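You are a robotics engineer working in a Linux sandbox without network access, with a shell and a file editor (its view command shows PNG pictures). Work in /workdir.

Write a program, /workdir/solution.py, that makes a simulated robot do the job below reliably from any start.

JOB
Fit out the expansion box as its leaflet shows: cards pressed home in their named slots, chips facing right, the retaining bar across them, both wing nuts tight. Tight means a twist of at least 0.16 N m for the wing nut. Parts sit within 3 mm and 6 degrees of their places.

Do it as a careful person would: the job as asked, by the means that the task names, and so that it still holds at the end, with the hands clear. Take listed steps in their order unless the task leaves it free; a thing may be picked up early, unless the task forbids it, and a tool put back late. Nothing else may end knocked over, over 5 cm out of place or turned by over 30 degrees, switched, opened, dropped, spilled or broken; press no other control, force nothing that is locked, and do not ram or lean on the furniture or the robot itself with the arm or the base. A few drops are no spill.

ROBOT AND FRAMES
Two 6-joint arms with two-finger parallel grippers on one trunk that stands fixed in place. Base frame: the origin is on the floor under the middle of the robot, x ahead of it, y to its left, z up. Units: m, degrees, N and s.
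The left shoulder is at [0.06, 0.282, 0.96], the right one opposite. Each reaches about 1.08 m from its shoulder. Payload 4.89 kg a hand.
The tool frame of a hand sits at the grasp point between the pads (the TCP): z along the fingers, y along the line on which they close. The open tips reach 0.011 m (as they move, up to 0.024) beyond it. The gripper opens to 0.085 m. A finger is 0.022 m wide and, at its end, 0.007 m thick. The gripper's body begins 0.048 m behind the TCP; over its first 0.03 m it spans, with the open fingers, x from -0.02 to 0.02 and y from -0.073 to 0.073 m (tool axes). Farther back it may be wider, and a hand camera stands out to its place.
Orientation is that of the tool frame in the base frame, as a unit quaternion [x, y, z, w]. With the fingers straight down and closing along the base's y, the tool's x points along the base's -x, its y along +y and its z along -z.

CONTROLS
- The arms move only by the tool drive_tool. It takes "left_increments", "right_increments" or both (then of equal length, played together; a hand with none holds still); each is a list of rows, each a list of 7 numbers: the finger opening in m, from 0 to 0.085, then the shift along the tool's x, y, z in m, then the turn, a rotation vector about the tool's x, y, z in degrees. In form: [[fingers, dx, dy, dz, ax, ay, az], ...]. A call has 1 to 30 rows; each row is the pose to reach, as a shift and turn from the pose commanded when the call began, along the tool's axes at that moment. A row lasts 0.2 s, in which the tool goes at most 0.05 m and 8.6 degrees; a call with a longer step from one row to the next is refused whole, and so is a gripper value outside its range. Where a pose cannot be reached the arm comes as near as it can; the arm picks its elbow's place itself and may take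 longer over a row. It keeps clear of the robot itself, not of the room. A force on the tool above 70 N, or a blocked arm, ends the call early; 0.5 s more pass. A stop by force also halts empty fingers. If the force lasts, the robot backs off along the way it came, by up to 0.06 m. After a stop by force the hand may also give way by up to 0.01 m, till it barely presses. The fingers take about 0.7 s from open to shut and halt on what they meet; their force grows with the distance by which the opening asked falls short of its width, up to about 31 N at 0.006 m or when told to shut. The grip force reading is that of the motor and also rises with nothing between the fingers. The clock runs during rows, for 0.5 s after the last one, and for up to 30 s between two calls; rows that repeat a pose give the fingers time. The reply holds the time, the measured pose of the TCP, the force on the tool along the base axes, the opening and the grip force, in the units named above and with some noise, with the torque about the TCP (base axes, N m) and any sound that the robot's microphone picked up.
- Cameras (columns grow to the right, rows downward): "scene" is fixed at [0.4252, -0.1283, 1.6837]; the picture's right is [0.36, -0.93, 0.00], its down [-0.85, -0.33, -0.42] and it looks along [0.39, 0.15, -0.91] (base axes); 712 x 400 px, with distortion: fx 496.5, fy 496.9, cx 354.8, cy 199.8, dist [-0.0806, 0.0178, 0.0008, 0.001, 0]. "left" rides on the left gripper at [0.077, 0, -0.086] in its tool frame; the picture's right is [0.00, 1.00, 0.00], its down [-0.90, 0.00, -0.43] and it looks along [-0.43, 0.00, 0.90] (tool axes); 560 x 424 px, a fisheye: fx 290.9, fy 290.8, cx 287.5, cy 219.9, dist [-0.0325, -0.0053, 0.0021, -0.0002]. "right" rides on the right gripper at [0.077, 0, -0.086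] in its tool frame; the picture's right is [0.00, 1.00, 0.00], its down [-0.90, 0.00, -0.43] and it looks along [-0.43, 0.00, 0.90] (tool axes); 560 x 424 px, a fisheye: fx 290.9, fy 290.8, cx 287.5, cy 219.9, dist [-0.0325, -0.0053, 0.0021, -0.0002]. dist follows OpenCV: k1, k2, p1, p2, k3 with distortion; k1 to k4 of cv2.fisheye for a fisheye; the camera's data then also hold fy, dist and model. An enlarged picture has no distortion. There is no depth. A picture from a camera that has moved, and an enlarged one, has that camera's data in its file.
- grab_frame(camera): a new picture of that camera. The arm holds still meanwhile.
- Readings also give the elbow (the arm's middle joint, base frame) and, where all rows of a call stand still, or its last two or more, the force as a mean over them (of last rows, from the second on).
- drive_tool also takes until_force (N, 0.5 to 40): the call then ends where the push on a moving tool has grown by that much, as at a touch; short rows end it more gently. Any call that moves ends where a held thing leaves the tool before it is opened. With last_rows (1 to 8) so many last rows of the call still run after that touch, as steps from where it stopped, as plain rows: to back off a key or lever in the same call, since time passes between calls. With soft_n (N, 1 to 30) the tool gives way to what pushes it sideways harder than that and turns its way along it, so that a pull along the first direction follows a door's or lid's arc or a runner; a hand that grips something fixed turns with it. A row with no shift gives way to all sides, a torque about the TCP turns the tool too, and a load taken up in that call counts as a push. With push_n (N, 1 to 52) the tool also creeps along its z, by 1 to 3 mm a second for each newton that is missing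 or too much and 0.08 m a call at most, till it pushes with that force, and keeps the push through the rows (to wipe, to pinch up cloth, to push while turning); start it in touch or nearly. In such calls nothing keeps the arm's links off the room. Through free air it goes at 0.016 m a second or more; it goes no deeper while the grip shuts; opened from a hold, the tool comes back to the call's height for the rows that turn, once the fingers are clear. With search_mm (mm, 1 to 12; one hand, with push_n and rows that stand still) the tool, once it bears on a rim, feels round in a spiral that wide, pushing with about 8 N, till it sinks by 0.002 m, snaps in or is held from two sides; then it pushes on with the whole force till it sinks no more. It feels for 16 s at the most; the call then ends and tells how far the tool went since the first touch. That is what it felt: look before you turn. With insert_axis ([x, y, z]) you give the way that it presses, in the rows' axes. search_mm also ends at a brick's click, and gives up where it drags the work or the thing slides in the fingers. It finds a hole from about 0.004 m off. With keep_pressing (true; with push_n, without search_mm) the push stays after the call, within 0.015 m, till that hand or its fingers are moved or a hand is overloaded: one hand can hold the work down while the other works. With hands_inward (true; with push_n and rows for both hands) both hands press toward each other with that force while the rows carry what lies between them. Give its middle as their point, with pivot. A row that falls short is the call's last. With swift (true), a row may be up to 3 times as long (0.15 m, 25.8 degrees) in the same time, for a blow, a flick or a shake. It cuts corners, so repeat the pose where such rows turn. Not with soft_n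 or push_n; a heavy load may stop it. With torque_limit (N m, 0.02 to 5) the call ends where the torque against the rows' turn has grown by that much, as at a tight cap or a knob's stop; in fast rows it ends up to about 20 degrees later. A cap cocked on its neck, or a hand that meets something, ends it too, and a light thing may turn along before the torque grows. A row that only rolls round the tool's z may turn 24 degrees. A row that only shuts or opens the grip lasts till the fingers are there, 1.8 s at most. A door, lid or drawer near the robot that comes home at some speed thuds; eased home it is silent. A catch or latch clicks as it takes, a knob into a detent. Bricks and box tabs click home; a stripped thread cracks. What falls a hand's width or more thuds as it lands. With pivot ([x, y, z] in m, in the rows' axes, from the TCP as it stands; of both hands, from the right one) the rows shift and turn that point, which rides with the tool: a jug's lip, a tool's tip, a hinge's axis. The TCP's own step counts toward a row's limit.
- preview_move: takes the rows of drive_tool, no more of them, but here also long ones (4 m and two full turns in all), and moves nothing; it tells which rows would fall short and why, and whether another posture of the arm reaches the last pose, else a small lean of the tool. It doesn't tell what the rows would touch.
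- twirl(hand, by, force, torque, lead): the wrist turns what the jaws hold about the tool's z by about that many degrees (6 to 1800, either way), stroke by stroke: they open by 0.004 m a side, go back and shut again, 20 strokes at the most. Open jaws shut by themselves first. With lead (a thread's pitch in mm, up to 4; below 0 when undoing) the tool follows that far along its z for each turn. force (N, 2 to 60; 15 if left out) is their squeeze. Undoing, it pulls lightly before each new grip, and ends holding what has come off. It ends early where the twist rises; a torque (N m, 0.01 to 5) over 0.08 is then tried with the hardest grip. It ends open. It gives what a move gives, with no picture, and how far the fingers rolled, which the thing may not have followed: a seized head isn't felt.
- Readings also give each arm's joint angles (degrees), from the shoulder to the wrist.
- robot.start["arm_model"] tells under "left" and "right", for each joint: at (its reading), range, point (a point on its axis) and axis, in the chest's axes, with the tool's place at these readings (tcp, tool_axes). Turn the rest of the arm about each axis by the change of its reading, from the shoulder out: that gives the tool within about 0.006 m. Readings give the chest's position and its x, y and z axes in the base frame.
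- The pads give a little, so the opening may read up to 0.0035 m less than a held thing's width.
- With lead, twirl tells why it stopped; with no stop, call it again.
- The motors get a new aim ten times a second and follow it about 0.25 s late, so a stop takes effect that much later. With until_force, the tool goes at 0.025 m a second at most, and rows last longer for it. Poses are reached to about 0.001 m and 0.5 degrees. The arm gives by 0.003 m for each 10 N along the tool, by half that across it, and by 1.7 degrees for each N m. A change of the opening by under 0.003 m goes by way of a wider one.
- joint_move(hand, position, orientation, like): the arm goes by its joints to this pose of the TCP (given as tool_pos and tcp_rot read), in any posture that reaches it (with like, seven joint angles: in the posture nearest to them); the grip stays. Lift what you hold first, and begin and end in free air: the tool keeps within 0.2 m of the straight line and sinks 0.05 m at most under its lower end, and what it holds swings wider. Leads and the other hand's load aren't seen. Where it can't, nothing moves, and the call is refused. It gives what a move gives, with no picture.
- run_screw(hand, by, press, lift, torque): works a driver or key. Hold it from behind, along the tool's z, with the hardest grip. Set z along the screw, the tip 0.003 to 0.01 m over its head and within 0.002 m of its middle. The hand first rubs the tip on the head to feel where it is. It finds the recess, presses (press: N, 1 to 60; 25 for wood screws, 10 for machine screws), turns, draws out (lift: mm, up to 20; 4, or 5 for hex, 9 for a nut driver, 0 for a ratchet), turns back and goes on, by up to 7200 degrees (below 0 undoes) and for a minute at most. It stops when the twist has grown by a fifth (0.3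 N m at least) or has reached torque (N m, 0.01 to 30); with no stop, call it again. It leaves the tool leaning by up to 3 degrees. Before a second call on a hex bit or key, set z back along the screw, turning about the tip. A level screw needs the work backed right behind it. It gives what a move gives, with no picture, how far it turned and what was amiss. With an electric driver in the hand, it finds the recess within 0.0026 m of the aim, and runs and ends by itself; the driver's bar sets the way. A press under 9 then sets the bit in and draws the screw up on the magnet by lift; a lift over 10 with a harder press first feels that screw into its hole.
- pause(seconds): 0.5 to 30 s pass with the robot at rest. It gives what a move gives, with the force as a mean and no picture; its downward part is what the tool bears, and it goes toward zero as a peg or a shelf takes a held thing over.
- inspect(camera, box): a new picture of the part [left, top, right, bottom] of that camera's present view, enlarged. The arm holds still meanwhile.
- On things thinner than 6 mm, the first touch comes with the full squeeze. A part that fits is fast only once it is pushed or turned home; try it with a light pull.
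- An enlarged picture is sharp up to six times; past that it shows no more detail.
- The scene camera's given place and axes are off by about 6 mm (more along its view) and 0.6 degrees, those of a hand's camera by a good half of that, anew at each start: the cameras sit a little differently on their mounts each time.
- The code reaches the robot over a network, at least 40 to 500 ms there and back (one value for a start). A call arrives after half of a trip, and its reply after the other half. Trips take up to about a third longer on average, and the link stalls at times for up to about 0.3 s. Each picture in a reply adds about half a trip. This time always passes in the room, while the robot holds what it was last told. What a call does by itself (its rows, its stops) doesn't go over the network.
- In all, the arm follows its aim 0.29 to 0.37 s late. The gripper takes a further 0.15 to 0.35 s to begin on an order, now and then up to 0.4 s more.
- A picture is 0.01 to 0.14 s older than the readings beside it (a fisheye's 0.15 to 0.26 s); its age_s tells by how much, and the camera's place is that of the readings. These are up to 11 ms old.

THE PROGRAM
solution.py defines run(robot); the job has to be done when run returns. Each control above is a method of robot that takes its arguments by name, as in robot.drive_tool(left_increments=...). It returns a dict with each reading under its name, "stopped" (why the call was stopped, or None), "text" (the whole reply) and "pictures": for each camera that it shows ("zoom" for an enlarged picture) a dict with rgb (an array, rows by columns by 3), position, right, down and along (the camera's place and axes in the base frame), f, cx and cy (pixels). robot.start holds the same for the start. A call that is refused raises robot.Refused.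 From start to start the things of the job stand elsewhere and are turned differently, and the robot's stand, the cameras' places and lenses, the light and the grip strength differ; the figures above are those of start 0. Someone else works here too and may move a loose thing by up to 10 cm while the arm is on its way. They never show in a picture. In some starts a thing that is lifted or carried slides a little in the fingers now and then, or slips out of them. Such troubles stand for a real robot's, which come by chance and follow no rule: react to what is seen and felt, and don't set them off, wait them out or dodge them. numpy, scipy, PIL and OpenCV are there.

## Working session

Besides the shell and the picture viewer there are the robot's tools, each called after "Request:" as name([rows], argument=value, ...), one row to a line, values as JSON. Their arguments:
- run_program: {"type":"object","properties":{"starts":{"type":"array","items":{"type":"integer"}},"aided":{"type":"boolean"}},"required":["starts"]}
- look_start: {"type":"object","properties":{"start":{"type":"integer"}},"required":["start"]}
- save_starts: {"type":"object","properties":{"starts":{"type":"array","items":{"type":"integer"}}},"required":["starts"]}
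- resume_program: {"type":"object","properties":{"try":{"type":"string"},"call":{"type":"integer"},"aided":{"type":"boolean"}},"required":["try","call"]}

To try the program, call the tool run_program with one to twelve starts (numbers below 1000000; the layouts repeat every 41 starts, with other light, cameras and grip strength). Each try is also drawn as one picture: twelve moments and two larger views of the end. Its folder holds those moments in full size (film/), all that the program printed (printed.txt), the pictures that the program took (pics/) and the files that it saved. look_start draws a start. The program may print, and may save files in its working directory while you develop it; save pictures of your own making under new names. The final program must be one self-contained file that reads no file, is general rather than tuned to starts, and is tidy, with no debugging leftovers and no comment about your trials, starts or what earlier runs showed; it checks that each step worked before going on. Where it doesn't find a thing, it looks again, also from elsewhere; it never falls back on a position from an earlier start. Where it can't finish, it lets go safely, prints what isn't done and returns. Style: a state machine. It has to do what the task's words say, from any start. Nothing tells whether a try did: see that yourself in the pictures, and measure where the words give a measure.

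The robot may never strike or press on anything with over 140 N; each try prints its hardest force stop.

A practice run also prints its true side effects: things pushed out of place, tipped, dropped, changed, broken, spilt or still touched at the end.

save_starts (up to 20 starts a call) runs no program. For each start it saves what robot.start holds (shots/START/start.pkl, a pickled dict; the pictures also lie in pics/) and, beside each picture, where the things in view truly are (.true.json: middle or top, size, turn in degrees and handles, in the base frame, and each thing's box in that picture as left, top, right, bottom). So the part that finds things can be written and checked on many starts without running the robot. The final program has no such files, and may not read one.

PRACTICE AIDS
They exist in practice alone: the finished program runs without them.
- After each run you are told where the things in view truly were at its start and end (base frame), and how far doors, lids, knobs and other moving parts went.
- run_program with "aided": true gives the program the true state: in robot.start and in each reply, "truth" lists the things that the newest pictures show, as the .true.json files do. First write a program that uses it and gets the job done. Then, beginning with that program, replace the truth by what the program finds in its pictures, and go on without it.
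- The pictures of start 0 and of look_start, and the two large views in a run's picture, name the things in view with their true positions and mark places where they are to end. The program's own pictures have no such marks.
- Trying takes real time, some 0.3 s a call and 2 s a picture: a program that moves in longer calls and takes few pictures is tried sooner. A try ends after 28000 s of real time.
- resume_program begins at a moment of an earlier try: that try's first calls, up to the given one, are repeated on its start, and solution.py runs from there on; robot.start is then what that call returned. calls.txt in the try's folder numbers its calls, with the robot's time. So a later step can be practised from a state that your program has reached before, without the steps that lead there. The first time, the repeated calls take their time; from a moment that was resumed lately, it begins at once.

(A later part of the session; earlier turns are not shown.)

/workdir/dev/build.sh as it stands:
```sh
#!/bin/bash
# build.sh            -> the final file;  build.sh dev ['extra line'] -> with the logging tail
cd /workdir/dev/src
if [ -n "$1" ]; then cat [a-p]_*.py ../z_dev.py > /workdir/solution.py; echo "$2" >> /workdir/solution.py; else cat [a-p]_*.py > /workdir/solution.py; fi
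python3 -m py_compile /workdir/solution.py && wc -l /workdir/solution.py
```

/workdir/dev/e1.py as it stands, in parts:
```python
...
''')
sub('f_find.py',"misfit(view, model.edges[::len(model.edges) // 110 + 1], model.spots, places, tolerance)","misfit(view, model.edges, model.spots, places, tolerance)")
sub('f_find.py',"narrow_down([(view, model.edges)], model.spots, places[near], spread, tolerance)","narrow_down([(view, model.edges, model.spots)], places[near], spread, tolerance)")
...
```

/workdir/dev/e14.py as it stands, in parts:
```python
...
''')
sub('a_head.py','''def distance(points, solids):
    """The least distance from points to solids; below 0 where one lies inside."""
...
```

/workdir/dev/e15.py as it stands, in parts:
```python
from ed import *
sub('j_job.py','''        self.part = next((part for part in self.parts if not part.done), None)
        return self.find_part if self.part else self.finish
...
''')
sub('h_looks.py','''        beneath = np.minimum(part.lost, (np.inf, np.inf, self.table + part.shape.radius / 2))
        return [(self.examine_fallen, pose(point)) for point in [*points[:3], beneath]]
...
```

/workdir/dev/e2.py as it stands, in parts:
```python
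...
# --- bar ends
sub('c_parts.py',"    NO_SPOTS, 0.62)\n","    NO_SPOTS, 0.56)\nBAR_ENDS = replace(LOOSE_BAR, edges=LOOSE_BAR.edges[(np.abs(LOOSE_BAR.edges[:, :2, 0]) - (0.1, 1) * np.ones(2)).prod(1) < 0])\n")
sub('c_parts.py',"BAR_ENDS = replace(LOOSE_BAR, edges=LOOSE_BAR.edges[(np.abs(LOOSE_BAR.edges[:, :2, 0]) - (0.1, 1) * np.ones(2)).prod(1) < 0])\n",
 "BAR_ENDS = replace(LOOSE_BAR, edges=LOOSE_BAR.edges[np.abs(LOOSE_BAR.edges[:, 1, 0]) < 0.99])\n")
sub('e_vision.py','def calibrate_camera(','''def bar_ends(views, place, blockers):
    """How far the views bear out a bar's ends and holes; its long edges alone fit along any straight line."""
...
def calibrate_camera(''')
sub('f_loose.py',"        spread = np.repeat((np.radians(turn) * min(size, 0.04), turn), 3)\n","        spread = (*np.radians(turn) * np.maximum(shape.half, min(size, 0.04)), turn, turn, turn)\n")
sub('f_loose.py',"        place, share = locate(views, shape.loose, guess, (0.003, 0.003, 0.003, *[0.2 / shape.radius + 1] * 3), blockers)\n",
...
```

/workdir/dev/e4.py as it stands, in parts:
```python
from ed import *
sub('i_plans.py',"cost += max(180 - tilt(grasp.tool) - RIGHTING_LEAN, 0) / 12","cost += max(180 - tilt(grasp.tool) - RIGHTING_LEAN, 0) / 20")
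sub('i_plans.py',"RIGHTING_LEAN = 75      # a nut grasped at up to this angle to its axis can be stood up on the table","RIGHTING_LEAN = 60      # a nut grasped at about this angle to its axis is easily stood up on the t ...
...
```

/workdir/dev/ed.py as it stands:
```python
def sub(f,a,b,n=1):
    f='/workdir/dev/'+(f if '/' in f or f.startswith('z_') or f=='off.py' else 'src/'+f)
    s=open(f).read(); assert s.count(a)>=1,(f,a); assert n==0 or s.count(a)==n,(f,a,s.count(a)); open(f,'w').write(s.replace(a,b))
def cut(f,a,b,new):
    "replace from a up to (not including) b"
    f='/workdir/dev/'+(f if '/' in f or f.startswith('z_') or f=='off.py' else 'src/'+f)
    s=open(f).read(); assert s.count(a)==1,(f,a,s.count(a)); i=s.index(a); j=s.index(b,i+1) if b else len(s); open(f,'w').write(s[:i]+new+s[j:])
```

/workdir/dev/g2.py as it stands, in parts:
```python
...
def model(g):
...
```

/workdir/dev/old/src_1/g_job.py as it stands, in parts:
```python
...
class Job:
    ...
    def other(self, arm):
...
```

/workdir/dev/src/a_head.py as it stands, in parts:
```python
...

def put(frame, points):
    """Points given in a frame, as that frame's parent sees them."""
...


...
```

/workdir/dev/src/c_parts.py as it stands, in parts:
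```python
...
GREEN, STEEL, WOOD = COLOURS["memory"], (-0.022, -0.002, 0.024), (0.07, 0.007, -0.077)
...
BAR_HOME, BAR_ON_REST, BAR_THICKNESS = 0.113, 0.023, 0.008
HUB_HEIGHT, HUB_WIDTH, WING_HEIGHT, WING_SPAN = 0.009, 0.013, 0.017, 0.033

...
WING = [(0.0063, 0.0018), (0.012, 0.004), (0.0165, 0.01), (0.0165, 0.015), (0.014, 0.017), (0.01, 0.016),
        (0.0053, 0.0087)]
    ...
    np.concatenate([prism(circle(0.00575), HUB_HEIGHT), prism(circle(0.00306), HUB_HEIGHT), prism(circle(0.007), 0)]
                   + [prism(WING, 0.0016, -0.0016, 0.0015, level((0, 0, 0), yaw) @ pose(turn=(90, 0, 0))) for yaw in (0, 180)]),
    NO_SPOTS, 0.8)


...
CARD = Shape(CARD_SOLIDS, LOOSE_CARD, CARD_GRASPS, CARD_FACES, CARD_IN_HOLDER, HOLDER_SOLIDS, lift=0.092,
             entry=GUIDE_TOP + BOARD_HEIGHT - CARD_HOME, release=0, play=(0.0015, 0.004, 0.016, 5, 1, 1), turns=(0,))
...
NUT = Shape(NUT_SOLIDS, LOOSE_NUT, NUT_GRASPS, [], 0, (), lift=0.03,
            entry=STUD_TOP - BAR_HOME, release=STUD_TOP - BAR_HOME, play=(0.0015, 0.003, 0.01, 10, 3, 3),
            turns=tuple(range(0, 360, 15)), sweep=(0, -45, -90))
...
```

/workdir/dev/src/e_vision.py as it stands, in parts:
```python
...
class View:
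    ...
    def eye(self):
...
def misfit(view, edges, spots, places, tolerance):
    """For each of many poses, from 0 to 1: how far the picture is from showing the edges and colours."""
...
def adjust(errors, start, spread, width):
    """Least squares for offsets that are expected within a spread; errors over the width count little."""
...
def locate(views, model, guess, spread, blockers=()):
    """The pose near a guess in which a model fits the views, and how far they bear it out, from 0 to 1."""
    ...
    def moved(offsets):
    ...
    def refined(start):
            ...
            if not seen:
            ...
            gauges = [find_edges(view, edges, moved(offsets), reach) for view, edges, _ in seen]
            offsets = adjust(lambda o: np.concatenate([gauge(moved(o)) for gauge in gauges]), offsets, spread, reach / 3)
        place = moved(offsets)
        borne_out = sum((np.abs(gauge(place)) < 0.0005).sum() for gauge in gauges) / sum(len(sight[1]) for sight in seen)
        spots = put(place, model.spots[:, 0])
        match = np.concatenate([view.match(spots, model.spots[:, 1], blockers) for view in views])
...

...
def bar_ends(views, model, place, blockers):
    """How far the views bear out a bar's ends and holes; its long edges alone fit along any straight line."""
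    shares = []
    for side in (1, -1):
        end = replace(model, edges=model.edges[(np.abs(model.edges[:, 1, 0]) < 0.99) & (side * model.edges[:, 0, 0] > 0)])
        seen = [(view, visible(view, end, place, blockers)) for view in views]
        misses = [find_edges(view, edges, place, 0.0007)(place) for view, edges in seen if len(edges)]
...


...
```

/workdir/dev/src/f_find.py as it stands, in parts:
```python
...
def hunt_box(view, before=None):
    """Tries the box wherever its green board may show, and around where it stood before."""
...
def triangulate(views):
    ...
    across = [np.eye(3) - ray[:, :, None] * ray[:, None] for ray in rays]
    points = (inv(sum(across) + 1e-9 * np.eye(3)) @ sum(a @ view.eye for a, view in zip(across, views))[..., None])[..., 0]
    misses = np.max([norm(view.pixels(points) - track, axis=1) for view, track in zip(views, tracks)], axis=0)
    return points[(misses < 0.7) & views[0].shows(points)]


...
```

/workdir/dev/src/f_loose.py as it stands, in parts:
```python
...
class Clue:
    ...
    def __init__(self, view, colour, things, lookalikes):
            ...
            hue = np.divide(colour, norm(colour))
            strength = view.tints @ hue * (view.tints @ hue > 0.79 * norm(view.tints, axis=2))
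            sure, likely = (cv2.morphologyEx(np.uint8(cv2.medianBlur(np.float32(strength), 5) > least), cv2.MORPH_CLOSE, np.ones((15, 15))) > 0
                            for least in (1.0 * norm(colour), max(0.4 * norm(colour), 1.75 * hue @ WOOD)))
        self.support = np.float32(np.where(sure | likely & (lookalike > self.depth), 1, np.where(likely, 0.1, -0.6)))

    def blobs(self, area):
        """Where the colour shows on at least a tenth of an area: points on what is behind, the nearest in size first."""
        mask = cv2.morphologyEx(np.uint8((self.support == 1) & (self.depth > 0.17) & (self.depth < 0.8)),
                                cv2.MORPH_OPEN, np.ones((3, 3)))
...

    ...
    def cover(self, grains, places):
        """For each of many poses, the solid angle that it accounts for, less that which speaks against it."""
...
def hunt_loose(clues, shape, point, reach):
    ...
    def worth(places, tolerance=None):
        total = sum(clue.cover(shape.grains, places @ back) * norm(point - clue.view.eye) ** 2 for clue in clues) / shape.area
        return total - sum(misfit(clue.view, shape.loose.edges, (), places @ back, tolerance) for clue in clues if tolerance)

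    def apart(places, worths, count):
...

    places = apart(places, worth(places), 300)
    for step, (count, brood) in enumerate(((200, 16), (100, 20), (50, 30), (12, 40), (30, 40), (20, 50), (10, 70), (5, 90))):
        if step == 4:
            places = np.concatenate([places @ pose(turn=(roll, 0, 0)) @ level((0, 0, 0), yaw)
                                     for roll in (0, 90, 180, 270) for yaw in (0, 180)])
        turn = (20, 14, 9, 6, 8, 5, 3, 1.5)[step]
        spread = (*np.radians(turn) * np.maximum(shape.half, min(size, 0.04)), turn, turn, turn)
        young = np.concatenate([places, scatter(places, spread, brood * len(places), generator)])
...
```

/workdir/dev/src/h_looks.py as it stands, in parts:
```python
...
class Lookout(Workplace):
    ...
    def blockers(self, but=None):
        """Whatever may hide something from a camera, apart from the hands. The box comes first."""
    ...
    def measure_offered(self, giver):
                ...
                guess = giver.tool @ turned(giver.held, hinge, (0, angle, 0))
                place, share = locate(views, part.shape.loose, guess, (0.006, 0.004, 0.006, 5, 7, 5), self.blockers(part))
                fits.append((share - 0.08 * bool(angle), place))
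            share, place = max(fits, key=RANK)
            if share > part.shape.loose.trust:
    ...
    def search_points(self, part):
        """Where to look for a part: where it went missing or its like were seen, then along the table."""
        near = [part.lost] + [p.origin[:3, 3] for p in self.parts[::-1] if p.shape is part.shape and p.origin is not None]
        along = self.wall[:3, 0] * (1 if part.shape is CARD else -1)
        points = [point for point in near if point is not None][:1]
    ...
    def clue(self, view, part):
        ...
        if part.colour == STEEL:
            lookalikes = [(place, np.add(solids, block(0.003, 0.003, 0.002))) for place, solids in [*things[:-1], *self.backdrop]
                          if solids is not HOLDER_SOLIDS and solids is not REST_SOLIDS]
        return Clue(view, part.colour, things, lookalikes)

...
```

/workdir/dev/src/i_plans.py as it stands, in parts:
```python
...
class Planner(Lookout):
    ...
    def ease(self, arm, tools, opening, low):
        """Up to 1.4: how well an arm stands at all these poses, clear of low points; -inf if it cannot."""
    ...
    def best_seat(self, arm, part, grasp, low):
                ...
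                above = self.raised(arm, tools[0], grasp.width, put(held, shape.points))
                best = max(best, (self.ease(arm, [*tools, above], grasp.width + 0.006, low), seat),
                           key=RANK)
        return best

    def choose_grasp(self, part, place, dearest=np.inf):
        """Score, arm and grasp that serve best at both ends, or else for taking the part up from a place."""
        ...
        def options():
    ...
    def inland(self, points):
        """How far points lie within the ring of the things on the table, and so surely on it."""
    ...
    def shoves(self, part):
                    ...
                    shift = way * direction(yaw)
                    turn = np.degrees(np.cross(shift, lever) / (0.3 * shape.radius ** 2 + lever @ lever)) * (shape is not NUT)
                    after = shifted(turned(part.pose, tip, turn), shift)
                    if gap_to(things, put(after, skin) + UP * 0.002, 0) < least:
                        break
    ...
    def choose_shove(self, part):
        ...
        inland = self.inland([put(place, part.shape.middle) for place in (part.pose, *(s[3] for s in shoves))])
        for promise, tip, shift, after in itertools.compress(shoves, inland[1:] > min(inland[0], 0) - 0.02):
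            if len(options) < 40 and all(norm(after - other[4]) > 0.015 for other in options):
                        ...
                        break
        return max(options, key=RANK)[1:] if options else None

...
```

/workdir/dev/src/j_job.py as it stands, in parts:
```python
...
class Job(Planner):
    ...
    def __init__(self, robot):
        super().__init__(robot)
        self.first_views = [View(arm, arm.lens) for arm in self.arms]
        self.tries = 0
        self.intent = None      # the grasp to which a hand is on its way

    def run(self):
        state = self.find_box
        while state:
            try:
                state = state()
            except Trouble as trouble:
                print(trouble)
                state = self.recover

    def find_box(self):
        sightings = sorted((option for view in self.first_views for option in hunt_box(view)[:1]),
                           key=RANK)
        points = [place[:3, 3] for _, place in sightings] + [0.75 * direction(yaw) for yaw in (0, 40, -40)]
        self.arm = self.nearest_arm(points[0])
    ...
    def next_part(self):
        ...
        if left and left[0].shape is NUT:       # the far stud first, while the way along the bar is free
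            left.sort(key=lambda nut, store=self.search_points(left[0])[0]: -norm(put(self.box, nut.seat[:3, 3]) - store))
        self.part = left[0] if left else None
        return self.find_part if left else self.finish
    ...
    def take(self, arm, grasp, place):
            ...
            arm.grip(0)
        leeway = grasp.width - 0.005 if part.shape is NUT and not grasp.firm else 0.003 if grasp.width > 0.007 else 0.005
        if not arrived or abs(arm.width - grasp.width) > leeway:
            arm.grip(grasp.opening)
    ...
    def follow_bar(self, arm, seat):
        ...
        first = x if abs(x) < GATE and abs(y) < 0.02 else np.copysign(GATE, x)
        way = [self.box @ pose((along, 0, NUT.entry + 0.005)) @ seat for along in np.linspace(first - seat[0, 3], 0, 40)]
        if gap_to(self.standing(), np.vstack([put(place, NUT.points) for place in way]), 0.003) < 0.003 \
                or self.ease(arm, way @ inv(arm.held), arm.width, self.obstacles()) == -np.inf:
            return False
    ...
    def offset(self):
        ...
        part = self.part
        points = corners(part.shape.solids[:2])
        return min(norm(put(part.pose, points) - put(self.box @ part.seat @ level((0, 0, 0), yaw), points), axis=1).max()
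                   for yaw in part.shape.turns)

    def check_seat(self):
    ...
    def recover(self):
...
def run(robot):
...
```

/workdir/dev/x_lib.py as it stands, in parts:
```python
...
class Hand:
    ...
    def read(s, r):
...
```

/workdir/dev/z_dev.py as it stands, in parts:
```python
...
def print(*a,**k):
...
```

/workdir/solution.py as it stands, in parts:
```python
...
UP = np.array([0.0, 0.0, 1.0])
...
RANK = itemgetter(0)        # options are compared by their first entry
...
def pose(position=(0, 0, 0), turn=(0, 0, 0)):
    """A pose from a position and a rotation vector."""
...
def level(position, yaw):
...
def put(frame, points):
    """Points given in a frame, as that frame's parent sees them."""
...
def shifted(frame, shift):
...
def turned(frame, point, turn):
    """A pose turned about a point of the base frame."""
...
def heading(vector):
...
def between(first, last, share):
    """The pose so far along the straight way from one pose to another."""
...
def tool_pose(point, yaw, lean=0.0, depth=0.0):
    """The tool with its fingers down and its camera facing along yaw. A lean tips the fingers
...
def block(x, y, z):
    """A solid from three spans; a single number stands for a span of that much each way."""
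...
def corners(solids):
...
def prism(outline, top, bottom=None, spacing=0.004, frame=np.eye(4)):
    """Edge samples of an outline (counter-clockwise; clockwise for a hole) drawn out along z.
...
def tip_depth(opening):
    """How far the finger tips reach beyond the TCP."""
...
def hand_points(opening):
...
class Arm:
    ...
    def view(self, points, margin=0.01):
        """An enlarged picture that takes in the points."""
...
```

```bash
cd /workdir/dev; python3 - <<'E'
from ed import *
sub('c_parts.py','''                   + [prism(WING, 0.0016, -0.0016, 0.0015, level((0, 0, 0), yaw) @ pose(turn=(90, 0, 0))) for yaw in (0, 180)]),
''','''                   + [prism(WING, 0.0016, -0.0016, 0.0015, level((0, 0, 0), yaw) @ pose(turn=(90, 0, 0)))
                      for yaw in (0, 180)]),
''')
sub('e_vision.py','''            offsets = adjust(lambda o: np.concatenate([gauge(moved(o)) for gauge in gauges]), offsets, spread, reach / 3)
''','''            offsets = adjust(lambda trial: np.concatenate([gauge(moved(trial)) for gauge in gauges]),
                             offsets, spread, reach / 3)
''')
sub('e_vision.py','''        borne_out = sum((np.abs(gauge(place)) < 0.0005).sum() for gauge in gauges) / sum(len(sight[1]) for sight in seen)
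''','''        hits = sum((np.abs(gauge(place)) < 0.0005).sum() for gauge in gauges)
        borne_out = hits / sum(len(edges) for _, edges, _ in seen)
''')
sub('e_vision.py','''    shares = []
    for side in (1, -1):
        end = replace(model, edges=model.edges[(np.abs(model.edges[:, 1, 0]) < 0.99) & (side * model.edges[:, 0, 0] > 0)])
''','''    shares, short = [], model.edges[np.abs(model.edges[:, 1, 0]) < 0.99]
    for side in (1, -1):
        end = replace(model, edges=short[side * short[:, 0, 0] > 0])
''')
sub('f_find.py','''    points = (inv(sum(across) + 1e-9 * np.eye(3)) @ sum(a @ view.eye for a, view in zip(across, views))[..., None])[..., 0]
''','''    pulls = sum(part @ view.eye for part, view in zip(across, views))
    points = (inv(sum(across) + 1e-9 * np.eye(3)) @ pulls[..., None])[..., 0]
''')
sub('f_loose.py','''            strength = view.tints @ hue * (view.tints @ hue > 0.79 * norm(view.tints, axis=2))
            sure, likely = (cv2.morphologyEx(np.uint8(cv2.medianBlur(np.float32(strength), 5) > least), cv2.MORPH_CLOSE, np.ones((15, 15))) > 0
                            for least in (1.0 * norm(colour), max(0.4 * norm(colour), 1.75 * hue @ WOOD)))
''','''            strength = view.tints @ hue * (view.tints @ hue > 0.79 * norm(view.tints, axis=2))
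            strength = cv2.medianBlur(np.float32(strength), 5)
            sure, likely = (cv2.morphologyEx(np.uint8(strength > least), cv2.MORPH_CLOSE, np.ones((15, 15))) > 0
                            for least in (norm(colour), max(0.4 * norm(colour), 1.75 * hue @ WOOD)))
''')
sub('f_loose.py','''        """Where the colour shows on at least a tenth of an area: points on what is behind, the nearest in size first."""
''','''        """Where the colour shows on at least a tenth of an area: points on what is behind, nearest in size first."""
''')
sub('f_loose.py','''        total = sum(clue.cover(shape.grains, places @ back) * norm(point - clue.view.eye) ** 2 for clue in clues) / shape.area
        return total - sum(misfit(clue.view, shape.loose.edges, (), places @ back, tolerance) for clue in clues if tolerance)
''','''        covered = sum(clue.cover(shape.grains, places @ back) * norm(point - clue.view.eye) ** 2 for clue in clues)
        astray = sum(misfit(clue.view, shape.loose.edges, (), places @ back, tolerance) for clue in clues if tolerance)
        return covered / shape.area - astray
''')
sub('f_loose.py','''    for step, (count, brood) in enumerate(((200, 16), (100, 20), (50, 30), (12, 40), (30, 40), (20, 50), (10, 70), (5, 90))):
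''','''    for step, (count, brood, turn) in enumerate(((200, 16, 20), (100, 20, 14), (50, 30, 9), (12, 40, 6),
                                                 (30, 40, 8), (20, 50, 5), (10, 70, 3), (5, 90, 1.5))):
''')
sub('f_loose.py','''        turn = (20, 14, 9, 6, 8, 5, 3, 1.5)[step]
''','')
sub('h_looks.py','''                place, share = locate(views, part.shape.loose, guess, (0.006, 0.004, 0.006, 5, 7, 5), self.blockers(part))
''','''                place, share = locate(views, part.shape.loose, guess, (0.006, 0.004, 0.006, 5, 7, 5),
                                      self.blockers(part))
''')
sub('h_looks.py','''        near = [part.lost] + [p.origin[:3, 3] for p in self.parts[::-1] if p.shape is part.shape and p.origin is not None]
''','''        near = [part.lost] + [other.origin[:3, 3] for other in self.parts[::-1]
                              if other.shape is part.shape and other.origin is not None]
''')
sub('h_looks.py','''            lookalikes = [(place, np.add(solids, block(0.003, 0.003, 0.002))) for place, solids in [*things[:-1], *self.backdrop]
''','''            lookalikes = [(place, np.add(solids, block(0.003, 0.003, 0.002)))
                          for place, solids in [*things[:-1], *self.backdrop]
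''')
sub('i_plans.py','''                    turn = np.degrees(np.cross(shift, lever) / (0.3 * shape.radius ** 2 + lever @ lever)) * (shape is not NUT)
                    after = shifted(turned(part.pose, tip, turn), shift)
''','''                    turn = np.degrees(np.cross(shift, lever) / (0.3 * shape.radius ** 2 + lever @ lever))
                    after = shifted(turned(part.pose, tip, turn * (shape is not NUT)), shift)
''')
cut('i_plans.py','''        for promise, tip, shift, after in itertools.compress(''','''        return max(options, key=RANK)[1:] if options else None''','''        dearest = 4.5 if part.shape is NUT else 1.2
        for promise, tip, shift, after in itertools.compress(shoves, inland[1:] > min(inland[0], 0) - 0.02):
            if len(options) >= 40 or any(norm(after - other[4]) <= 0.015 for other in options):
                continue
            along = shift / norm(shift)
            for lean, arm, roll in itertools.product((0, 20, 40), self.arms, (0, 90, -90, 180)):
                tool = tool_pose(tip, heading(tip - arm.shoulder), lean, tip_depth(0)) @ level((0, 0, 0), roll)
                tool = shifted(tool, UP * (tip[2] - put(tool, hand_points(0))[:, 2].min()))
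                start, end = shifted(tool, -0.017 * along), shifted(tool, shift - 0.009 * along)
                if self.ease(arm, [start, shifted(start, UP * 0.02), shifted(start, UP * 0.05)], 0, around) > 0 \\
                        and self.ease(arm, [tool, between(tool, end, 0.5), end, shifted(end, UP * 0.03)], 0, low) > 0:
                    tried = sum(max(along @ other, 0) ** 2 for other in part.shoved)
                    score = max(self.choose_grasp(part, after, dearest)[0], 20 * promise - 12) - 3 * tried
                    options.append((score, arm, start, (end - start)[:3, 3], after))
                    break
''')
sub('j_job.py','''            left.sort(key=lambda nut, store=self.search_points(left[0])[0]: -norm(put(self.box, nut.seat[:3, 3]) - store))
''','''            store = self.search_points(left[0])[0]
            left.sort(key=lambda nut: -norm(put(self.box, nut.seat[:3, 3]) - store))
''')
sub('j_job.py','''        leeway = grasp.width - 0.005 if part.shape is NUT and not grasp.firm else 0.003 if grasp.width > 0.007 else 0.005
''','''        leeway = 0.003 if grasp.width > 0.007 else 0.005
        if part.shape is NUT and not grasp.firm:
            leeway = grasp.width - 0.005
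''')
sub('j_job.py','''        way = [self.box @ pose((along, 0, NUT.entry + 0.005)) @ seat for along in np.linspace(first - seat[0, 3], 0, 40)]
''','''        way = [self.box @ pose((along, 0, NUT.entry + 0.005)) @ seat
               for along in np.linspace(first - seat[0, 3], 0, 40)]
''')
sub('j_job.py','''        points = corners(part.shape.solids[:2])
        return min(norm(put(part.pose, points) - put(self.box @ part.seat @ level((0, 0, 0), yaw), points), axis=1).max()
                   for yaw in part.shape.turns)
''','''        points = corners(part.shape.solids[:2])
        seats = [self.box @ part.seat @ level((0, 0, 0), yaw) for yaw in part.shape.turns]
        return min(norm(put(part.pose, points) - put(seat, points), axis=1).max() for seat in seats)
''')
sub('j_job.py','''        sightings = sorted((option for view in self.first_views for option in hunt_box(view)[:1]),
                           key=RANK)
''','''        sightings = sorted((option for view in self.first_views for option in hunt_box(view)[:1]), key=RANK)
''')
sub('i_plans.py','''                best = max(best, (self.ease(arm, [*tools, above], grasp.width + 0.006, low), seat),
                           key=RANK)
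''','''                best = max(best, (self.ease(arm, [*tools, above], grasp.width + 0.006, low), seat), key=RANK)
''')
E
./build.sh; awk 'length>120{print FILENAME": "FNR": "length}' src/*.py; grep -c "level((0, 0, 0), " /workdir/solution.py
python3 - <<'E'
import ast,collections
s=open('/workdir/solution.py').read(); t=ast.parse(s)
loads=collections.Counter()
for n in ast.walk(t):
    if isinstance(n,ast.Name) and isinstance(n.ctx,ast.Load): loads[n.id]+=1
    if isinstance(n,ast.Attribute) and isinstance(n.ctx,ast.Load): loads[n.attr]+=1
for n in ast.walk(t):
    if isinstance(n,(ast.FunctionDef,ast.ClassDef)) and not loads[n.name] and not n.name.startswith('__'): print('unused def',n.name)
    if isinstance(n,ast.Attribute) and isinstance(n.ctx,ast.Store) and not loads[n.attr]: print('unused attr',n.attr)
    if isinstance(n,(ast.Import,ast.ImportFrom)):
        for a in n.names:
            if not loads[a.asname or a.name]: print('unused import',a.name)
for n in t.body:
    if isinstance(n,ast.Assign):
        for x in ast.walk(n):
            if isinstance(x,ast.Name) and isinstance(x.ctx,ast.Store) and not loads[x.id]: print('unused global',x.id)
for f in ast.walk(t):
    if isinstance(f,ast.FunctionDef):
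        l={x.id for x in ast.walk(f) if isinstance(x,ast.Name) and isinstance(x.ctx,ast.Load)}
        for x in ast.walk(f):
            if isinstance(x,ast.Name) and isinstance(x.ctx,ast.Store) and x.id not in l and x.id!='_': print('unused local',f.name,x.id)
            if isinstance(x,ast.arg) and x.arg not in l and x.arg!='self': print('unused arg',f.name,x.arg)
E
```

```text
2314 /workdir/solution.py
25
unused global WING_HEIGHT
```

```bash
cd /workdir/dev; sed -i 's/level((0, 0, 0), /spin(/g' src/*.py; python3 - <<'E'
from ed import *
sub('a_head.py','''def put(frame, points):''','''def spin(yaw):
    return pose(turn=UP * yaw)


def put(frame, points):''')
sub('c_parts.py','HUB_HEIGHT, HUB_WIDTH, WING_HEIGHT, WING_SPAN = 0.009, 0.013, 0.017, 0.033','HUB_HEIGHT, HUB_WIDTH, WING_SPAN = 0.009, 0.013, 0.033')
sub('j_job.py','''        super().__init__(robot)
        self.first_views''','''        super().__init__(robot)
        self.setbacks = (Trouble, robot.Refused, ValueError, IndexError, cv2.error)     # the last: a useless picture
        self.first_views''')
sub('j_job.py','''            except Trouble as trouble:
                print(trouble)
''','''            except self.setbacks as setback:
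                print(setback)
''')
sub('j_job.py','''cv2.error)     # the last: a useless picture''','''cv2.error)''')
sub('j_job.py','''    def run(self):
        state''','''    def run(self):
        """A step that fails, is refused or gets nothing useful out of its pictures leads to recover."""
        state''')
E
grep -n "level((0, 0, 0)" src/*.py; grep -n WING_HEIGHT *.py | head; ./build.sh dev 'CAP=2400'; python3 -c "
import sys; sys.path.insert(0,'/workdir'); import os; os.chdir('/tmp'); import solution as s; print(len(s.CARD.makeshifts), s.spin(90).round(2))"
```

```text
2464 /workdir/solution.py
9504 [[ 0.0 -1.0  0.0  0.0]
 [ 1.0  0.0  0.0  0.0]
 [ 0.0  0.0  1.0  0.0]
 [ 0.0  0.0  0.0  1.0]]
```

Request:
run_program(starts=[129,138,140,151,136,145,130,133,154,156,161,123], aided=true)

```text
start 129: the program ran to its end; ended at 979 s after 643 calls; force stops 0; side effects: none; picture: runs/044_start129/film.png
truly, at the start (base frame, m): expansion box middle [0.51, -0.491, 0.8], turned -139.0 degrees; retaining bar middle [0.723, -0.364, 0.759], turned -49.0 degrees; memory card middle [0.262, -0.713, 0.788], turned -140.0 degrees; video card middle [0.347, -0.642, 0.788], turned 40.0 degrees; sound card middle [0.235, -0.736, 0.788], turned -140.0 degrees; disk card middle [0.318, -0.666, 0.788], turned -140.0 degrees; printer card middle [0.292, -0.688, 0.788], turned 40.0 degrees; wing nut middle [0.643, -0.227, 0.748], turned -46.0 degrees; wing nut middle [0.728, -0.202, 0.748], turned -110.0 degrees; stick shaft middle [-0.04, -0.957, 0.788], turned -135.0 degrees; card holder middle [0.291, -0.689, 0.752], turned -140.0 degrees; gate plate middle [-0.068, -0.929, 0.761], turned -135.0 degrees; parts rest middle [-0.055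, -0.942, 0.749], turned -135.0 degrees; microswitch middle [-0.118, -0.874, 0.745], turned -35.0 degrees; microswitch middle [-0.111, -0.794, 0.745], turned 25.0 degrees; folded club t-shirt middle [0.757, 0.145, 0.771], turned -134.0 degrees
truly, at the end (base frame, m): expansion box middle [0.509, -0.49, 0.8], turned -139.0 degrees; retaining bar middle [0.515, -0.497, 0.849], turned -140.0 degrees; memory card middle [0.569, -0.449, 0.801], turned -139.0 degrees; video card middle [0.542, -0.473, 0.801], turned -139.0 degrees; sound card middle [0.515, -0.496, 0.801], turned -139.0 degrees; disk card middle [0.488, -0.52, 0.801], turned -139.0 degrees; printer card middle [0.46, -0.543, 0.801], turned -139.0 degrees; wing nut middle [0.436, -0.564, 0.861], turned 142.0 degrees; wing nut middle [0.594, -0.429, 0.861], turned -147.0 degrees; card holder middle [0.291, -0.689, 0.752], turned -140.0 degrees; gate plate middle [-0.068, -0.929, 0.761], turned -135.0 degrees
0 troubles; left: [] [979.0, 643] 98 views 1489s real

start 138: the program ran to its end; ended at 967 s after 606 calls; force stops 0; side effects: none; picture: runs/044_start138/film.png
truly, at the start (base frame, m): expansion box middle [0.476, -0.495, 0.8], turned -42.0 degrees; retaining bar middle [0.582, -0.377, 0.759], turned -75.0 degrees; memory card middle [0.273, -0.639, 0.788], turned -130.0 degrees; video card middle [0.344, -0.555, 0.788], turned 50.0 degrees; sound card middle [0.25, -0.667, 0.788], turned -130.0 degrees; disk card middle [0.32, -0.584, 0.788], turned -130.0 degrees; printer card middle [0.298, -0.61, 0.788], turned 50.0 degrees; wing nut middle [0.703, -0.282, 0.748], turned -88.0 degrees; wing nut middle [0.812, -0.325, 0.748], turned 119.0 degrees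; stick shaft middle [-0.075, -0.993, 0.788], turned -135.0 degrees; folded club t-shirt middle [0.721, 0.11, 0.771], turned -134.0 degrees; bar rest middle [0.582, -0.377, 0.747], turned -165.0 degrees; folded club t-shirt middle [0.726, 0.11, 0.75], turned -136.0 degrees
truly, at the end (base frame, m): expansion box middle [0.475, -0.495, 0.8], turned -42.0 degrees; retaining bar middle [0.481, -0.488, 0.849], turned 137.0 degrees; memory card middle [0.428, -0.44, 0.801], turned -42.0 degrees; video card middle [0.454, -0.464, 0.801], turned -43.0 degrees; sound card middle [0.481, -0.488, 0.801], turned -42.0 degrees; disk card middle [0.508, -0.513, 0.801], turned -42.0 degrees; printer card middle [0.534, -0.537, 0.801], turned -42.0 degrees; wing nut middle [0.404, -0.418, 0.861], turned -157.0 degrees; wing nut middle [0.558, -0.558, 0.861], turned 56.0 degrees
1 troubles; left: [] [967.2, 606] 102 views 1414s real

start 140: the program ran to its end; ended at 1098 s after 631 calls; force stops 0; side effects: none; picture: runs/044_start140/film.png
truly, at the start (base frame, m): expansion box middle [0.494, -0.524, 0.8], turned -127.0 degrees; retaining bar middle [0.649, -0.353, 0.759], turned -42.0 degrees; memory card middle [0.251, -0.693, 0.788], turned -125.0 degrees; video card middle [0.315, -0.603, 0.788], turned 55.0 degrees; sound card middle [0.23, -0.722, 0.788], turned -125.0 degrees; disk card middle [0.292, -0.634, 0.788], turned -125.0 degrees; printer card middle [0.273, -0.662, 0.788], turned 55.0 degrees; wing nut middle [0.742, -0.206, 0.748], turned -49.0 degrees; wing nut middle [0.779, -0.3, 0.748], turned -116.0 degrees; stick shaft middle [-0.075, -0.993, 0.788], turned -135.0 degrees; card holder middle [0.272, -0.663,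 0.752], turned -125.0 degrees; gate plate middle [-0.103, -0.964, 0.761], turned -135.0 degrees; parts rest middle [-0.091, -0.977, 0.749], turned -135.0 degrees; folded club t-shirt middle [0.721, 0.11, 0.771], turned -134.0 degrees
truly, at the end (base frame, m): expansion box middle [0.494, -0.524, 0.8], turned -127.0 degrees; retaining bar middle [0.501, -0.529, 0.849], turned -127.0 degrees; memory card middle [0.545, -0.472, 0.801], turned -127.0 degrees; video card middle [0.523, -0.501, 0.801], turned -127.0 degrees; sound card middle [0.501, -0.529, 0.801], turned -127.0 degrees; disk card middle [0.479, -0.558, 0.801], turned -127.0 degrees; printer card middle [0.457, -0.586, 0.801], turned -127.0 degrees; wing nut middle [0.564, -0.447, 0.861], turned -151.0 degrees; wing nut middle [0.438, -0.612, 0.861], turned 161.0 degrees; card holder middle [0.272, -0.663, 0.752], turned -125.0 degrees
0 troubles; left: [] [1097.7, 631] 98 views 1564s real

start 151: the program ran to its end; ended at 1394 s after 694 calls; force stops 0; side effects: none; picture: runs/044_start151/film.png
truly, at the start (base frame, m): expansion box middle [0.46, -0.527, 0.8], turned -123.0 degrees; retaining bar middle [0.588, -0.374, 0.759], turned -67.0 degrees; memory card middle [0.187, -0.723, 0.788], turned -153.0 degrees; video card middle [0.285, -0.673, 0.788], turned 27.0 degrees; sound card middle [0.155, -0.74, 0.788], turned -153.0 degrees; disk card middle [0.251, -0.691, 0.788], turned -153.0 degrees; printer card middle [0.221, -0.706, 0.788], turned 27.0 degrees; wing nut middle [0.599, -0.255, 0.748], turned -85.0 degrees; wing nut middle [0.729, -0.358, 0.748], turned -90.0 degrees; expansion box leaflet middle [0.546, -0.709, 0.889], turned -134.0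 degrees; card holder middle [0.22, -0.706, 0.752], turned -153.0 degrees; folded club t-shirt middle [0.721, 0.11, 0.771], turned -134.0 degrees; folded club t-shirt middle [0.726, 0.111, 0.75], turned -136.0 degrees; bar rest middle [0.588, -0.374, 0.747], turned -157.0 degrees
truly, at the end (base frame, m): expansion box middle [0.46, -0.527, 0.8], turned -124.0 degrees; retaining bar middle [0.468, -0.532, 0.849], turned 56.0 degrees; memory card middle [0.507, -0.472, 0.801], turned -124.0 degrees; video card middle [0.487, -0.502, 0.801], turned -123.0 degrees; sound card middle [0.467, -0.532, 0.801], turned -124.0 degrees; disk card middle [0.447, -0.562, 0.801], turned -124.0 degrees; printer card middle [0.428, -0.592, 0.801], turned -124.0 degrees; wing nut middle [0.525, -0.445, 0.861], turned 168.0 degrees; wing nut middle [0.41, -0.619, 0.861], turned -175.0 degrees; card holder middle [0.22, -0.706, 0.752], turned -153.0 degrees
0 troubles; left: [] [1393.4, 694] 109 views 1826s real

start 136: the program ran to its end; ended at 925 s after 587 calls; force stops 0; side effects: none; picture: runs/044_start136/film.png
truly, at the start (base frame, m): expansion box middle [0.453, 0.52, 0.8], turned -139.0 degrees; retaining bar middle [0.342, 0.609, 0.759], turned 49.0 degrees; memory card middle [0.661, 0.313, 0.788], turned -23.0 degrees; video card middle [0.559, 0.356, 0.788], turned 157.0 degrees; sound card middle [0.694, 0.3, 0.788], turned -23.0 degrees; disk card middle [0.595, 0.341, 0.788], turned -23.0 degrees; printer card middle [0.626, 0.328, 0.788], turned 157.0 degrees; wing nut middle [0.245, 0.713, 0.748], turned 132.0 degrees; wing nut middle [0.277, 0.759, 0.748], turned -171.0 degrees; bar rest middle [0.342, 0.609, 0.747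], turned -41.0 degrees; expansion box leaflet middle [0.638, 0.616, 0.889], turned -47.0 degrees; card holder middle [0.627, 0.328, 0.752], turned -23.0 degrees; microswitch middle [0.794, -0.111, 0.745], turned 115.0 degrees
truly, at the end (base frame, m): expansion box middle [0.452, 0.52, 0.8], turned -139.0 degrees; retaining bar middle [0.458, 0.514, 0.849], turned 41.0 degrees; memory card middle [0.512, 0.56, 0.801], turned -139.0 degrees; video card middle [0.485, 0.537, 0.801], turned -139.0 degrees; sound card middle [0.458, 0.513, 0.801], turned -139.0 degrees; disk card middle [0.431, 0.49, 0.801], turned -139.0 degrees; printer card middle [0.403, 0.466, 0.801], turned -139.0 degrees; wing nut middle [0.379, 0.445, 0.861], turned 79.0 degrees; wing nut middle [0.537, 0.581, 0.861], turned 140.0 degrees
0 troubles; left: [] [925.4, 587] 98 views 1458s real

start 145: the program ran to its end; ended at 1035 s after 650 calls; force stops 0; side effects: none; picture: runs/044_start145/film.png
truly, at the start (base frame, m): expansion box middle [0.495, 0.485, 0.8], turned -51.0 degrees; retaining bar middle [0.35, 0.622, 0.759], turned 72.0 degrees; memory card middle [0.686, 0.249, 0.788], turned -64.0 degrees; video card middle [0.638, 0.348, 0.788], turned 116.0 degrees; sound card middle [0.702, 0.216, 0.788], turned -64.0 degrees; disk card middle [0.655, 0.314, 0.788], turned -64.0 degrees; printer card middle [0.67, 0.283, 0.788], turned 116.0 degrees; wing nut middle [0.237, 0.739, 0.748], turned -142.0 degrees; wing nut middle [0.366, 0.786, 0.748], turned -30.0 degrees; bar rest middle [0.35, 0.622, 0.747], turned -18.0 degrees; card holder middle [0.67, 0.282, 0.752], turned -64.0 degrees; expansion box leaflet middle [0.643, 0.604, 0.889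], turned -48.0 degrees
truly, at the end (base frame, m): expansion box middle [0.494, 0.485, 0.8], turned -52.0 degrees; retaining bar middle [0.501, 0.491, 0.849], turned -52.0 degrees; memory card middle [0.456, 0.547, 0.801], turned -52.0 degrees; video card middle [0.479, 0.519, 0.801], turned -52.0 degrees; sound card middle [0.501, 0.49, 0.801], turned -52.0 degrees; disk card middle [0.523, 0.462, 0.801], turned -52.0 degrees; printer card middle [0.546, 0.434, 0.801], turned -52.0 degrees; wing nut middle [0.565, 0.409, 0.861], turned 86.0 degrees; wing nut middle [0.437, 0.572, 0.861], turned -95.0 degrees
0 troubles; left: [] [1034.6, 650] 99 views 1602s real

start 130: the program ran to its end; ended at 1160 s after 662 calls; force stops 0; side effects: none; picture: runs/044_start130/film.png
truly, at the start (base frame, m): expansion box middle [0.738, 0.062, 0.8], turned 96.0 degrees; retaining bar middle [0.821, 0.283, 0.759], turned -1.0 degrees; memory card middle [0.716, -0.234, 0.788], turned -97.0 degrees; video card middle [0.729, -0.124, 0.788], turned 83.0 degrees; sound card middle [0.712, -0.27, 0.788], turned -97.0 degrees; disk card middle [0.725, -0.162, 0.788], turned -97.0 degrees; printer card middle [0.721, -0.196, 0.788], turned 83.0 degrees; wing nut middle [0.682, 0.333, 0.748], turned 1.0 degrees; wing nut middle [0.733, 0.38, 0.748], turned -31.0 degrees; card holder middle [0.721, -0.197, 0.752], turned -97.0 degrees; expansion box leaflet middle [0.903, 0.013, 0.889], turned -93.0 degrees; bar rest middle [0.821, 0.283, 0.747], turned -91.0 degrees
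truly, at the end (base frame, m): expansion box middle [0.737, 0.062, 0.8], turned 96.0 degrees; retaining bar middle [0.73, 0.061, 0.849], turned -84.0 degrees; memory card middle [0.737, -0.01, 0.801], turned 96.0 degrees; video card middle [0.733, 0.025, 0.801], turned 96.0 degrees; sound card middle [0.729, 0.061, 0.801], turned 96.0 degrees; disk card middle [0.725, 0.097, 0.801], turned 96.0 degrees; printer card middle [0.721, 0.133, 0.801], turned 96.0 degrees; wing nut middle [0.74, -0.042, 0.861], turned -151.0 degrees; wing nut middle [0.718, 0.165, 0.861], turned -126.0 degrees; microswitch middle [0.533, -0.59, 0.745], turned 70.0 degrees; folded club t-shirt middle [0.482, 0.688, 0.771], turned -89.0 degrees; microswitch middle [0.524, -0.659, 0.745], turned -165.0 degrees
1 troubles; left: [] [1159.5, 662] 107 views 1699s real

start 133: the program ran to its end; ended at 1048 s after 656 calls; force stops 0; side effects: none; picture: runs/044_start133/film.png
truly, at the start (base frame, m): expansion box middle [0.826, 0.021, 0.8], turned 105.0 degrees; retaining bar middle [0.884, 0.228, 0.759], turned -1.0 degrees; memory card middle [0.898, -0.338, 0.788], turned -77.0 degrees; video card middle [0.874, -0.231, 0.788], turned 103.0 degrees; sound card middle [0.906, -0.373, 0.788], turned -77.0 degrees; disk card middle [0.882, -0.268, 0.788], turned -77.0 degrees; printer card middle [0.89, -0.301, 0.788], turned 103.0 degrees; wing nut middle [0.736, 0.302, 0.748], turned 90.0 degrees; wing nut middle [0.97, 0.328, 0.748], turned -79.0 degrees; bar rest middle [0.884, 0.228, 0.747], turned -91.0 degrees; card holder middle [0.89, -0.302, 0.752], turned -77.0 degrees; microswitch middle [0.633, -0.639, 0.745], turned 70.0 degrees; expansion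 box leaflet middle [1.031, 0.0, 0.889], turned -90.0 degrees
truly, at the end (base frame, m): expansion box middle [0.826, 0.021, 0.8], turned 105.0 degrees; retaining bar middle [0.818, 0.02, 0.849], turned -75.0 degrees; memory card middle [0.836, -0.05, 0.801], turned 105.0 degrees; video card middle [0.827, -0.016, 0.801], turned 105.0 degrees; sound card middle [0.818, 0.019, 0.801], turned 105.0 degrees; disk card middle [0.809, 0.054, 0.801], turned 105.0 degrees; printer card middle [0.8, 0.089, 0.801], turned 105.0 degrees; wing nut middle [0.844, -0.081, 0.861], turned 67.0 degrees; wing nut middle [0.792, 0.12, 0.861], turned -113.0 degrees; folded club t-shirt middle [0.582, 0.638, 0.771], turned -89.0 degrees; folded club t-shirt middle [0.585, 0.642, 0.75], turned -91.0 degrees
0 troubles; left: [] [1048.3, 656] 106 views 1542s real

start 154: the program ran to its end; ended at 1351 s after 749 calls; force stops 0; side effects: none; picture: runs/044_start154/film.png
truly, at the start (base frame, m): expansion box middle [0.799, 0.144, 0.8], turned 88.0 degrees; retaining bar middle [0.863, 0.352, 0.759], turned -14.0 degrees; memory card middle [0.859, -0.23, 0.788], turned -69.0 degrees; video card middle [0.82, -0.127, 0.788], turned 111.0 degrees; sound card middle [0.872, -0.263, 0.788], turned -69.0 degrees; disk card middle [0.833, -0.163, 0.788], turned -69.0 degrees; printer card middle [0.845, -0.194, 0.788], turned 111.0 degrees; wing nut middle [0.824, 0.424, 0.748], turned 14.0 degrees; wing nut middle [0.864, 0.461, 0.748], turned 5.0 degrees; bar rest middle [0.863, 0.352, 0.747], turned -104.0 degrees; card holder middle [0.846, -0.195, 0.752], turned -69.0 degrees
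truly, at the end (base frame, m): expansion box middle [0.799, 0.144, 0.8], turned 88.0 degrees; retaining bar middle [0.79, 0.144, 0.849], turned -93.0 degrees; memory card middle [0.787, 0.073, 0.801], turned 88.0 degrees; video card middle [0.789, 0.109, 0.801], turned 88.0 degrees; sound card middle [0.79, 0.145, 0.801], turned 88.0 degrees; disk card middle [0.792, 0.181, 0.801], turned 88.0 degrees; printer card middle [0.794, 0.217, 0.801], turned 88.0 degrees; wing nut middle [0.786, 0.041, 0.861], turned 49.0 degrees; wing nut middle [0.795, 0.249, 0.861], turned 47.0 degrees; folded club t-shirt middle [0.582, 0.738, 0.771], turned -89.0 degrees; microswitch middle [0.633, -0.54, 0.745], turned 70.0 degrees; microswitch middle [0.624, -0.609, 0.745], turned -165.0 degrees; folded club t-shirt middle [0.585, 0.742, 0.75], turned -91.0 degrees
1 troubles; left: [] [1351.0, 749] 123 views 1780s real

start 156: the program ran to its end; ended at 1029 s after 651 calls; force stops 0; side effects: none; picture: runs/044_start156/film.png
truly, at the start (base frame, m): expansion box middle [0.741, -0.042, 0.8], turned 117.0 degrees; retaining bar middle [0.749, 0.152, 0.759], turned -3.0 degrees; memory card middle [0.675, -0.337, 0.788], turned -89.0 degrees; video card middle [0.672, -0.227, 0.788], turned 91.0 degrees; sound card middle [0.675, -0.373, 0.788], turned -89.0 degrees; disk card middle [0.673, -0.265, 0.788], turned -89.0 degrees; printer card middle [0.674, -0.299, 0.788], turned 91.0 degrees; wing nut middle [0.681, 0.317, 0.748], turned -173.0 degrees; wing nut middle [0.886, 0.255, 0.748], turned -40.0 degrees; bar rest middle [0.749, 0.152, 0.747], turned -93.0 degrees; card holder middle [0.674, -0.3, 0.752], turned -89.0 degrees
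truly, at the end (base frame, m): expansion box middle [0.741, -0.042, 0.8], turned 117.0 degrees; retaining bar middle [0.734, -0.045, 0.849], turned -63.0 degrees; memory card middle [0.766, -0.11, 0.801], turned 117.0 degrees; video card middle [0.75, -0.078, 0.801], turned 117.0 degrees; sound card middle [0.733, -0.046, 0.801], turned 117.0 degrees; disk card middle [0.717, -0.014, 0.801], turned 117.0 degrees; printer card middle [0.701, 0.018, 0.801], turned 117.0 degrees; wing nut middle [0.686, 0.047, 0.861], turned -103.0 degrees; wing nut middle [0.781, -0.138, 0.861], turned -133.0 degrees; folded club t-shirt middle [0.482, 0.588, 0.771], turned -89.0 degrees; folded club t-shirt middle [0.485, 0.592, 0.75], turned -91.0 degrees; card holder middle [0.674, -0.3, 0.752], turned -89.0 degrees
0 troubles; left: [] [1029.0, 651] 107 views 1500s real

start 161: the program ran to its end; ended at 1011 s after 664 calls; force stops 0; side effects: none; picture: runs/044_start161/film.png
truly, at the start (base frame, m): expansion box middle [0.802, 0.058, 0.8], turned 92.0 degrees; retaining bar middle [0.84, 0.24, 0.759], turned 0.0 degrees; memory card middle [0.74, -0.264, 0.788], turned -99.0 degrees; video card middle [0.757, -0.155, 0.788], turned 81.0 degrees; sound card middle [0.735, -0.3, 0.788], turned -99.0 degrees; disk card middle [0.751, -0.193, 0.788], turned -99.0 degrees; printer card middle [0.746, -0.226, 0.788], turned 81.0 degrees; wing nut middle [0.749, 0.43, 0.748], turned 46.0 degrees; wing nut middle [0.813, 0.34, 0.748], turned -117.0 degrees; card holder middle [0.746, -0.228, 0.752], turned -99.0 degrees; bar rest middle [0.84, 0.24, 0.747], turned -90.0 degrees
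truly, at the end (base frame, m): expansion box middle [0.802, 0.058, 0.8], turned 92.0 degrees; retaining bar middle [0.793, 0.057, 0.849], turned -89.0 degrees; memory card middle [0.795, -0.014, 0.801], turned 92.0 degrees; video card middle [0.794, 0.022, 0.801], turned 91.0 degrees; sound card middle [0.793, 0.058, 0.801], turned 92.0 degrees; disk card middle [0.792, 0.094, 0.801], turned 92.0 degrees; printer card middle [0.791, 0.13, 0.801], turned 92.0 degrees; wing nut middle [0.79, 0.162, 0.861], turned 43.0 degrees; wing nut middle [0.796, -0.046, 0.861], turned 67.0 degrees; folded club t-shirt middle [0.532, 0.638, 0.771], turned -89.0 degrees; folded club t-shirt middle [0.535, 0.642, 0.75], turned -91.0 degrees; microswitch middle [0.583, -0.64, 0.745], turned 70.0 degrees
0 troubles; left: [] [1011.4, 664] 105 views 1488s real

start 123: the program ran to its end; ended at 1017 s after 666 calls; force stops 0; side effects: none; picture: runs/044_start123/film.png
truly, at the start (base frame, m): expansion box middle [0.739, 0.086, 0.8], turned -97.0 degrees; retaining bar middle [0.744, 0.257, 0.759], turned 5.0 degrees; memory card middle [0.787, -0.206, 0.788], turned -70.0 degrees; video card middle [0.75, -0.103, 0.788], turned 110.0 degrees; sound card middle [0.799, -0.24, 0.788], turned -70.0 degrees; disk card middle [0.763, -0.139, 0.788], turned -70.0 degrees; printer card middle [0.774, -0.17, 0.788], turned 110.0 degrees; wing nut middle [0.706, 0.346, 0.748], turned -75.0 degrees; wing nut middle [0.763, 0.357, 0.748], turned 61.0 degrees; bar rest middle [0.744, 0.257, 0.747], turned -85.0 degrees; card holder middle [0.775, -0.171, 0.752], turned -70.0 degrees; expansion box leaflet middle [0.937, 0.031, 0.889], turned -90.0 degrees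; microswitch middle [0.533, -0.59, 0.745], turned 70.0 degrees
truly, at the end (base frame, m): expansion box middle [0.739, 0.086, 0.8], turned -97.0 degrees; retaining bar middle [0.747, 0.084, 0.849], turned -97.0 degrees; memory card middle [0.756, 0.156, 0.801], turned -97.0 degrees; video card middle [0.752, 0.121, 0.801], turned -97.0 degrees; sound card middle [0.748, 0.085, 0.801], turned -97.0 degrees; disk card middle [0.743, 0.049, 0.801], turned -97.0 degrees; printer card middle [0.739, 0.013, 0.801], turned -97.0 degrees; wing nut middle [0.76, 0.188, 0.861], turned -137.0 degrees; wing nut middle [0.735, -0.018, 0.861], turned 27.0 degrees; folded club t-shirt middle [0.482, 0.688, 0.771], turned -89.0 degrees; folded club t-shirt middle [0.485, 0.692, 0.75], turned -91.0 degrees; microswitch middle [0.533, -0.59, 0.745], turned 70.0 degrees; microswitch middle [0.524, -0.659, 0.745], turned -165.0 degrees
0 troubles; left: [] [1017.1, 666] 105 views 1484s real
```

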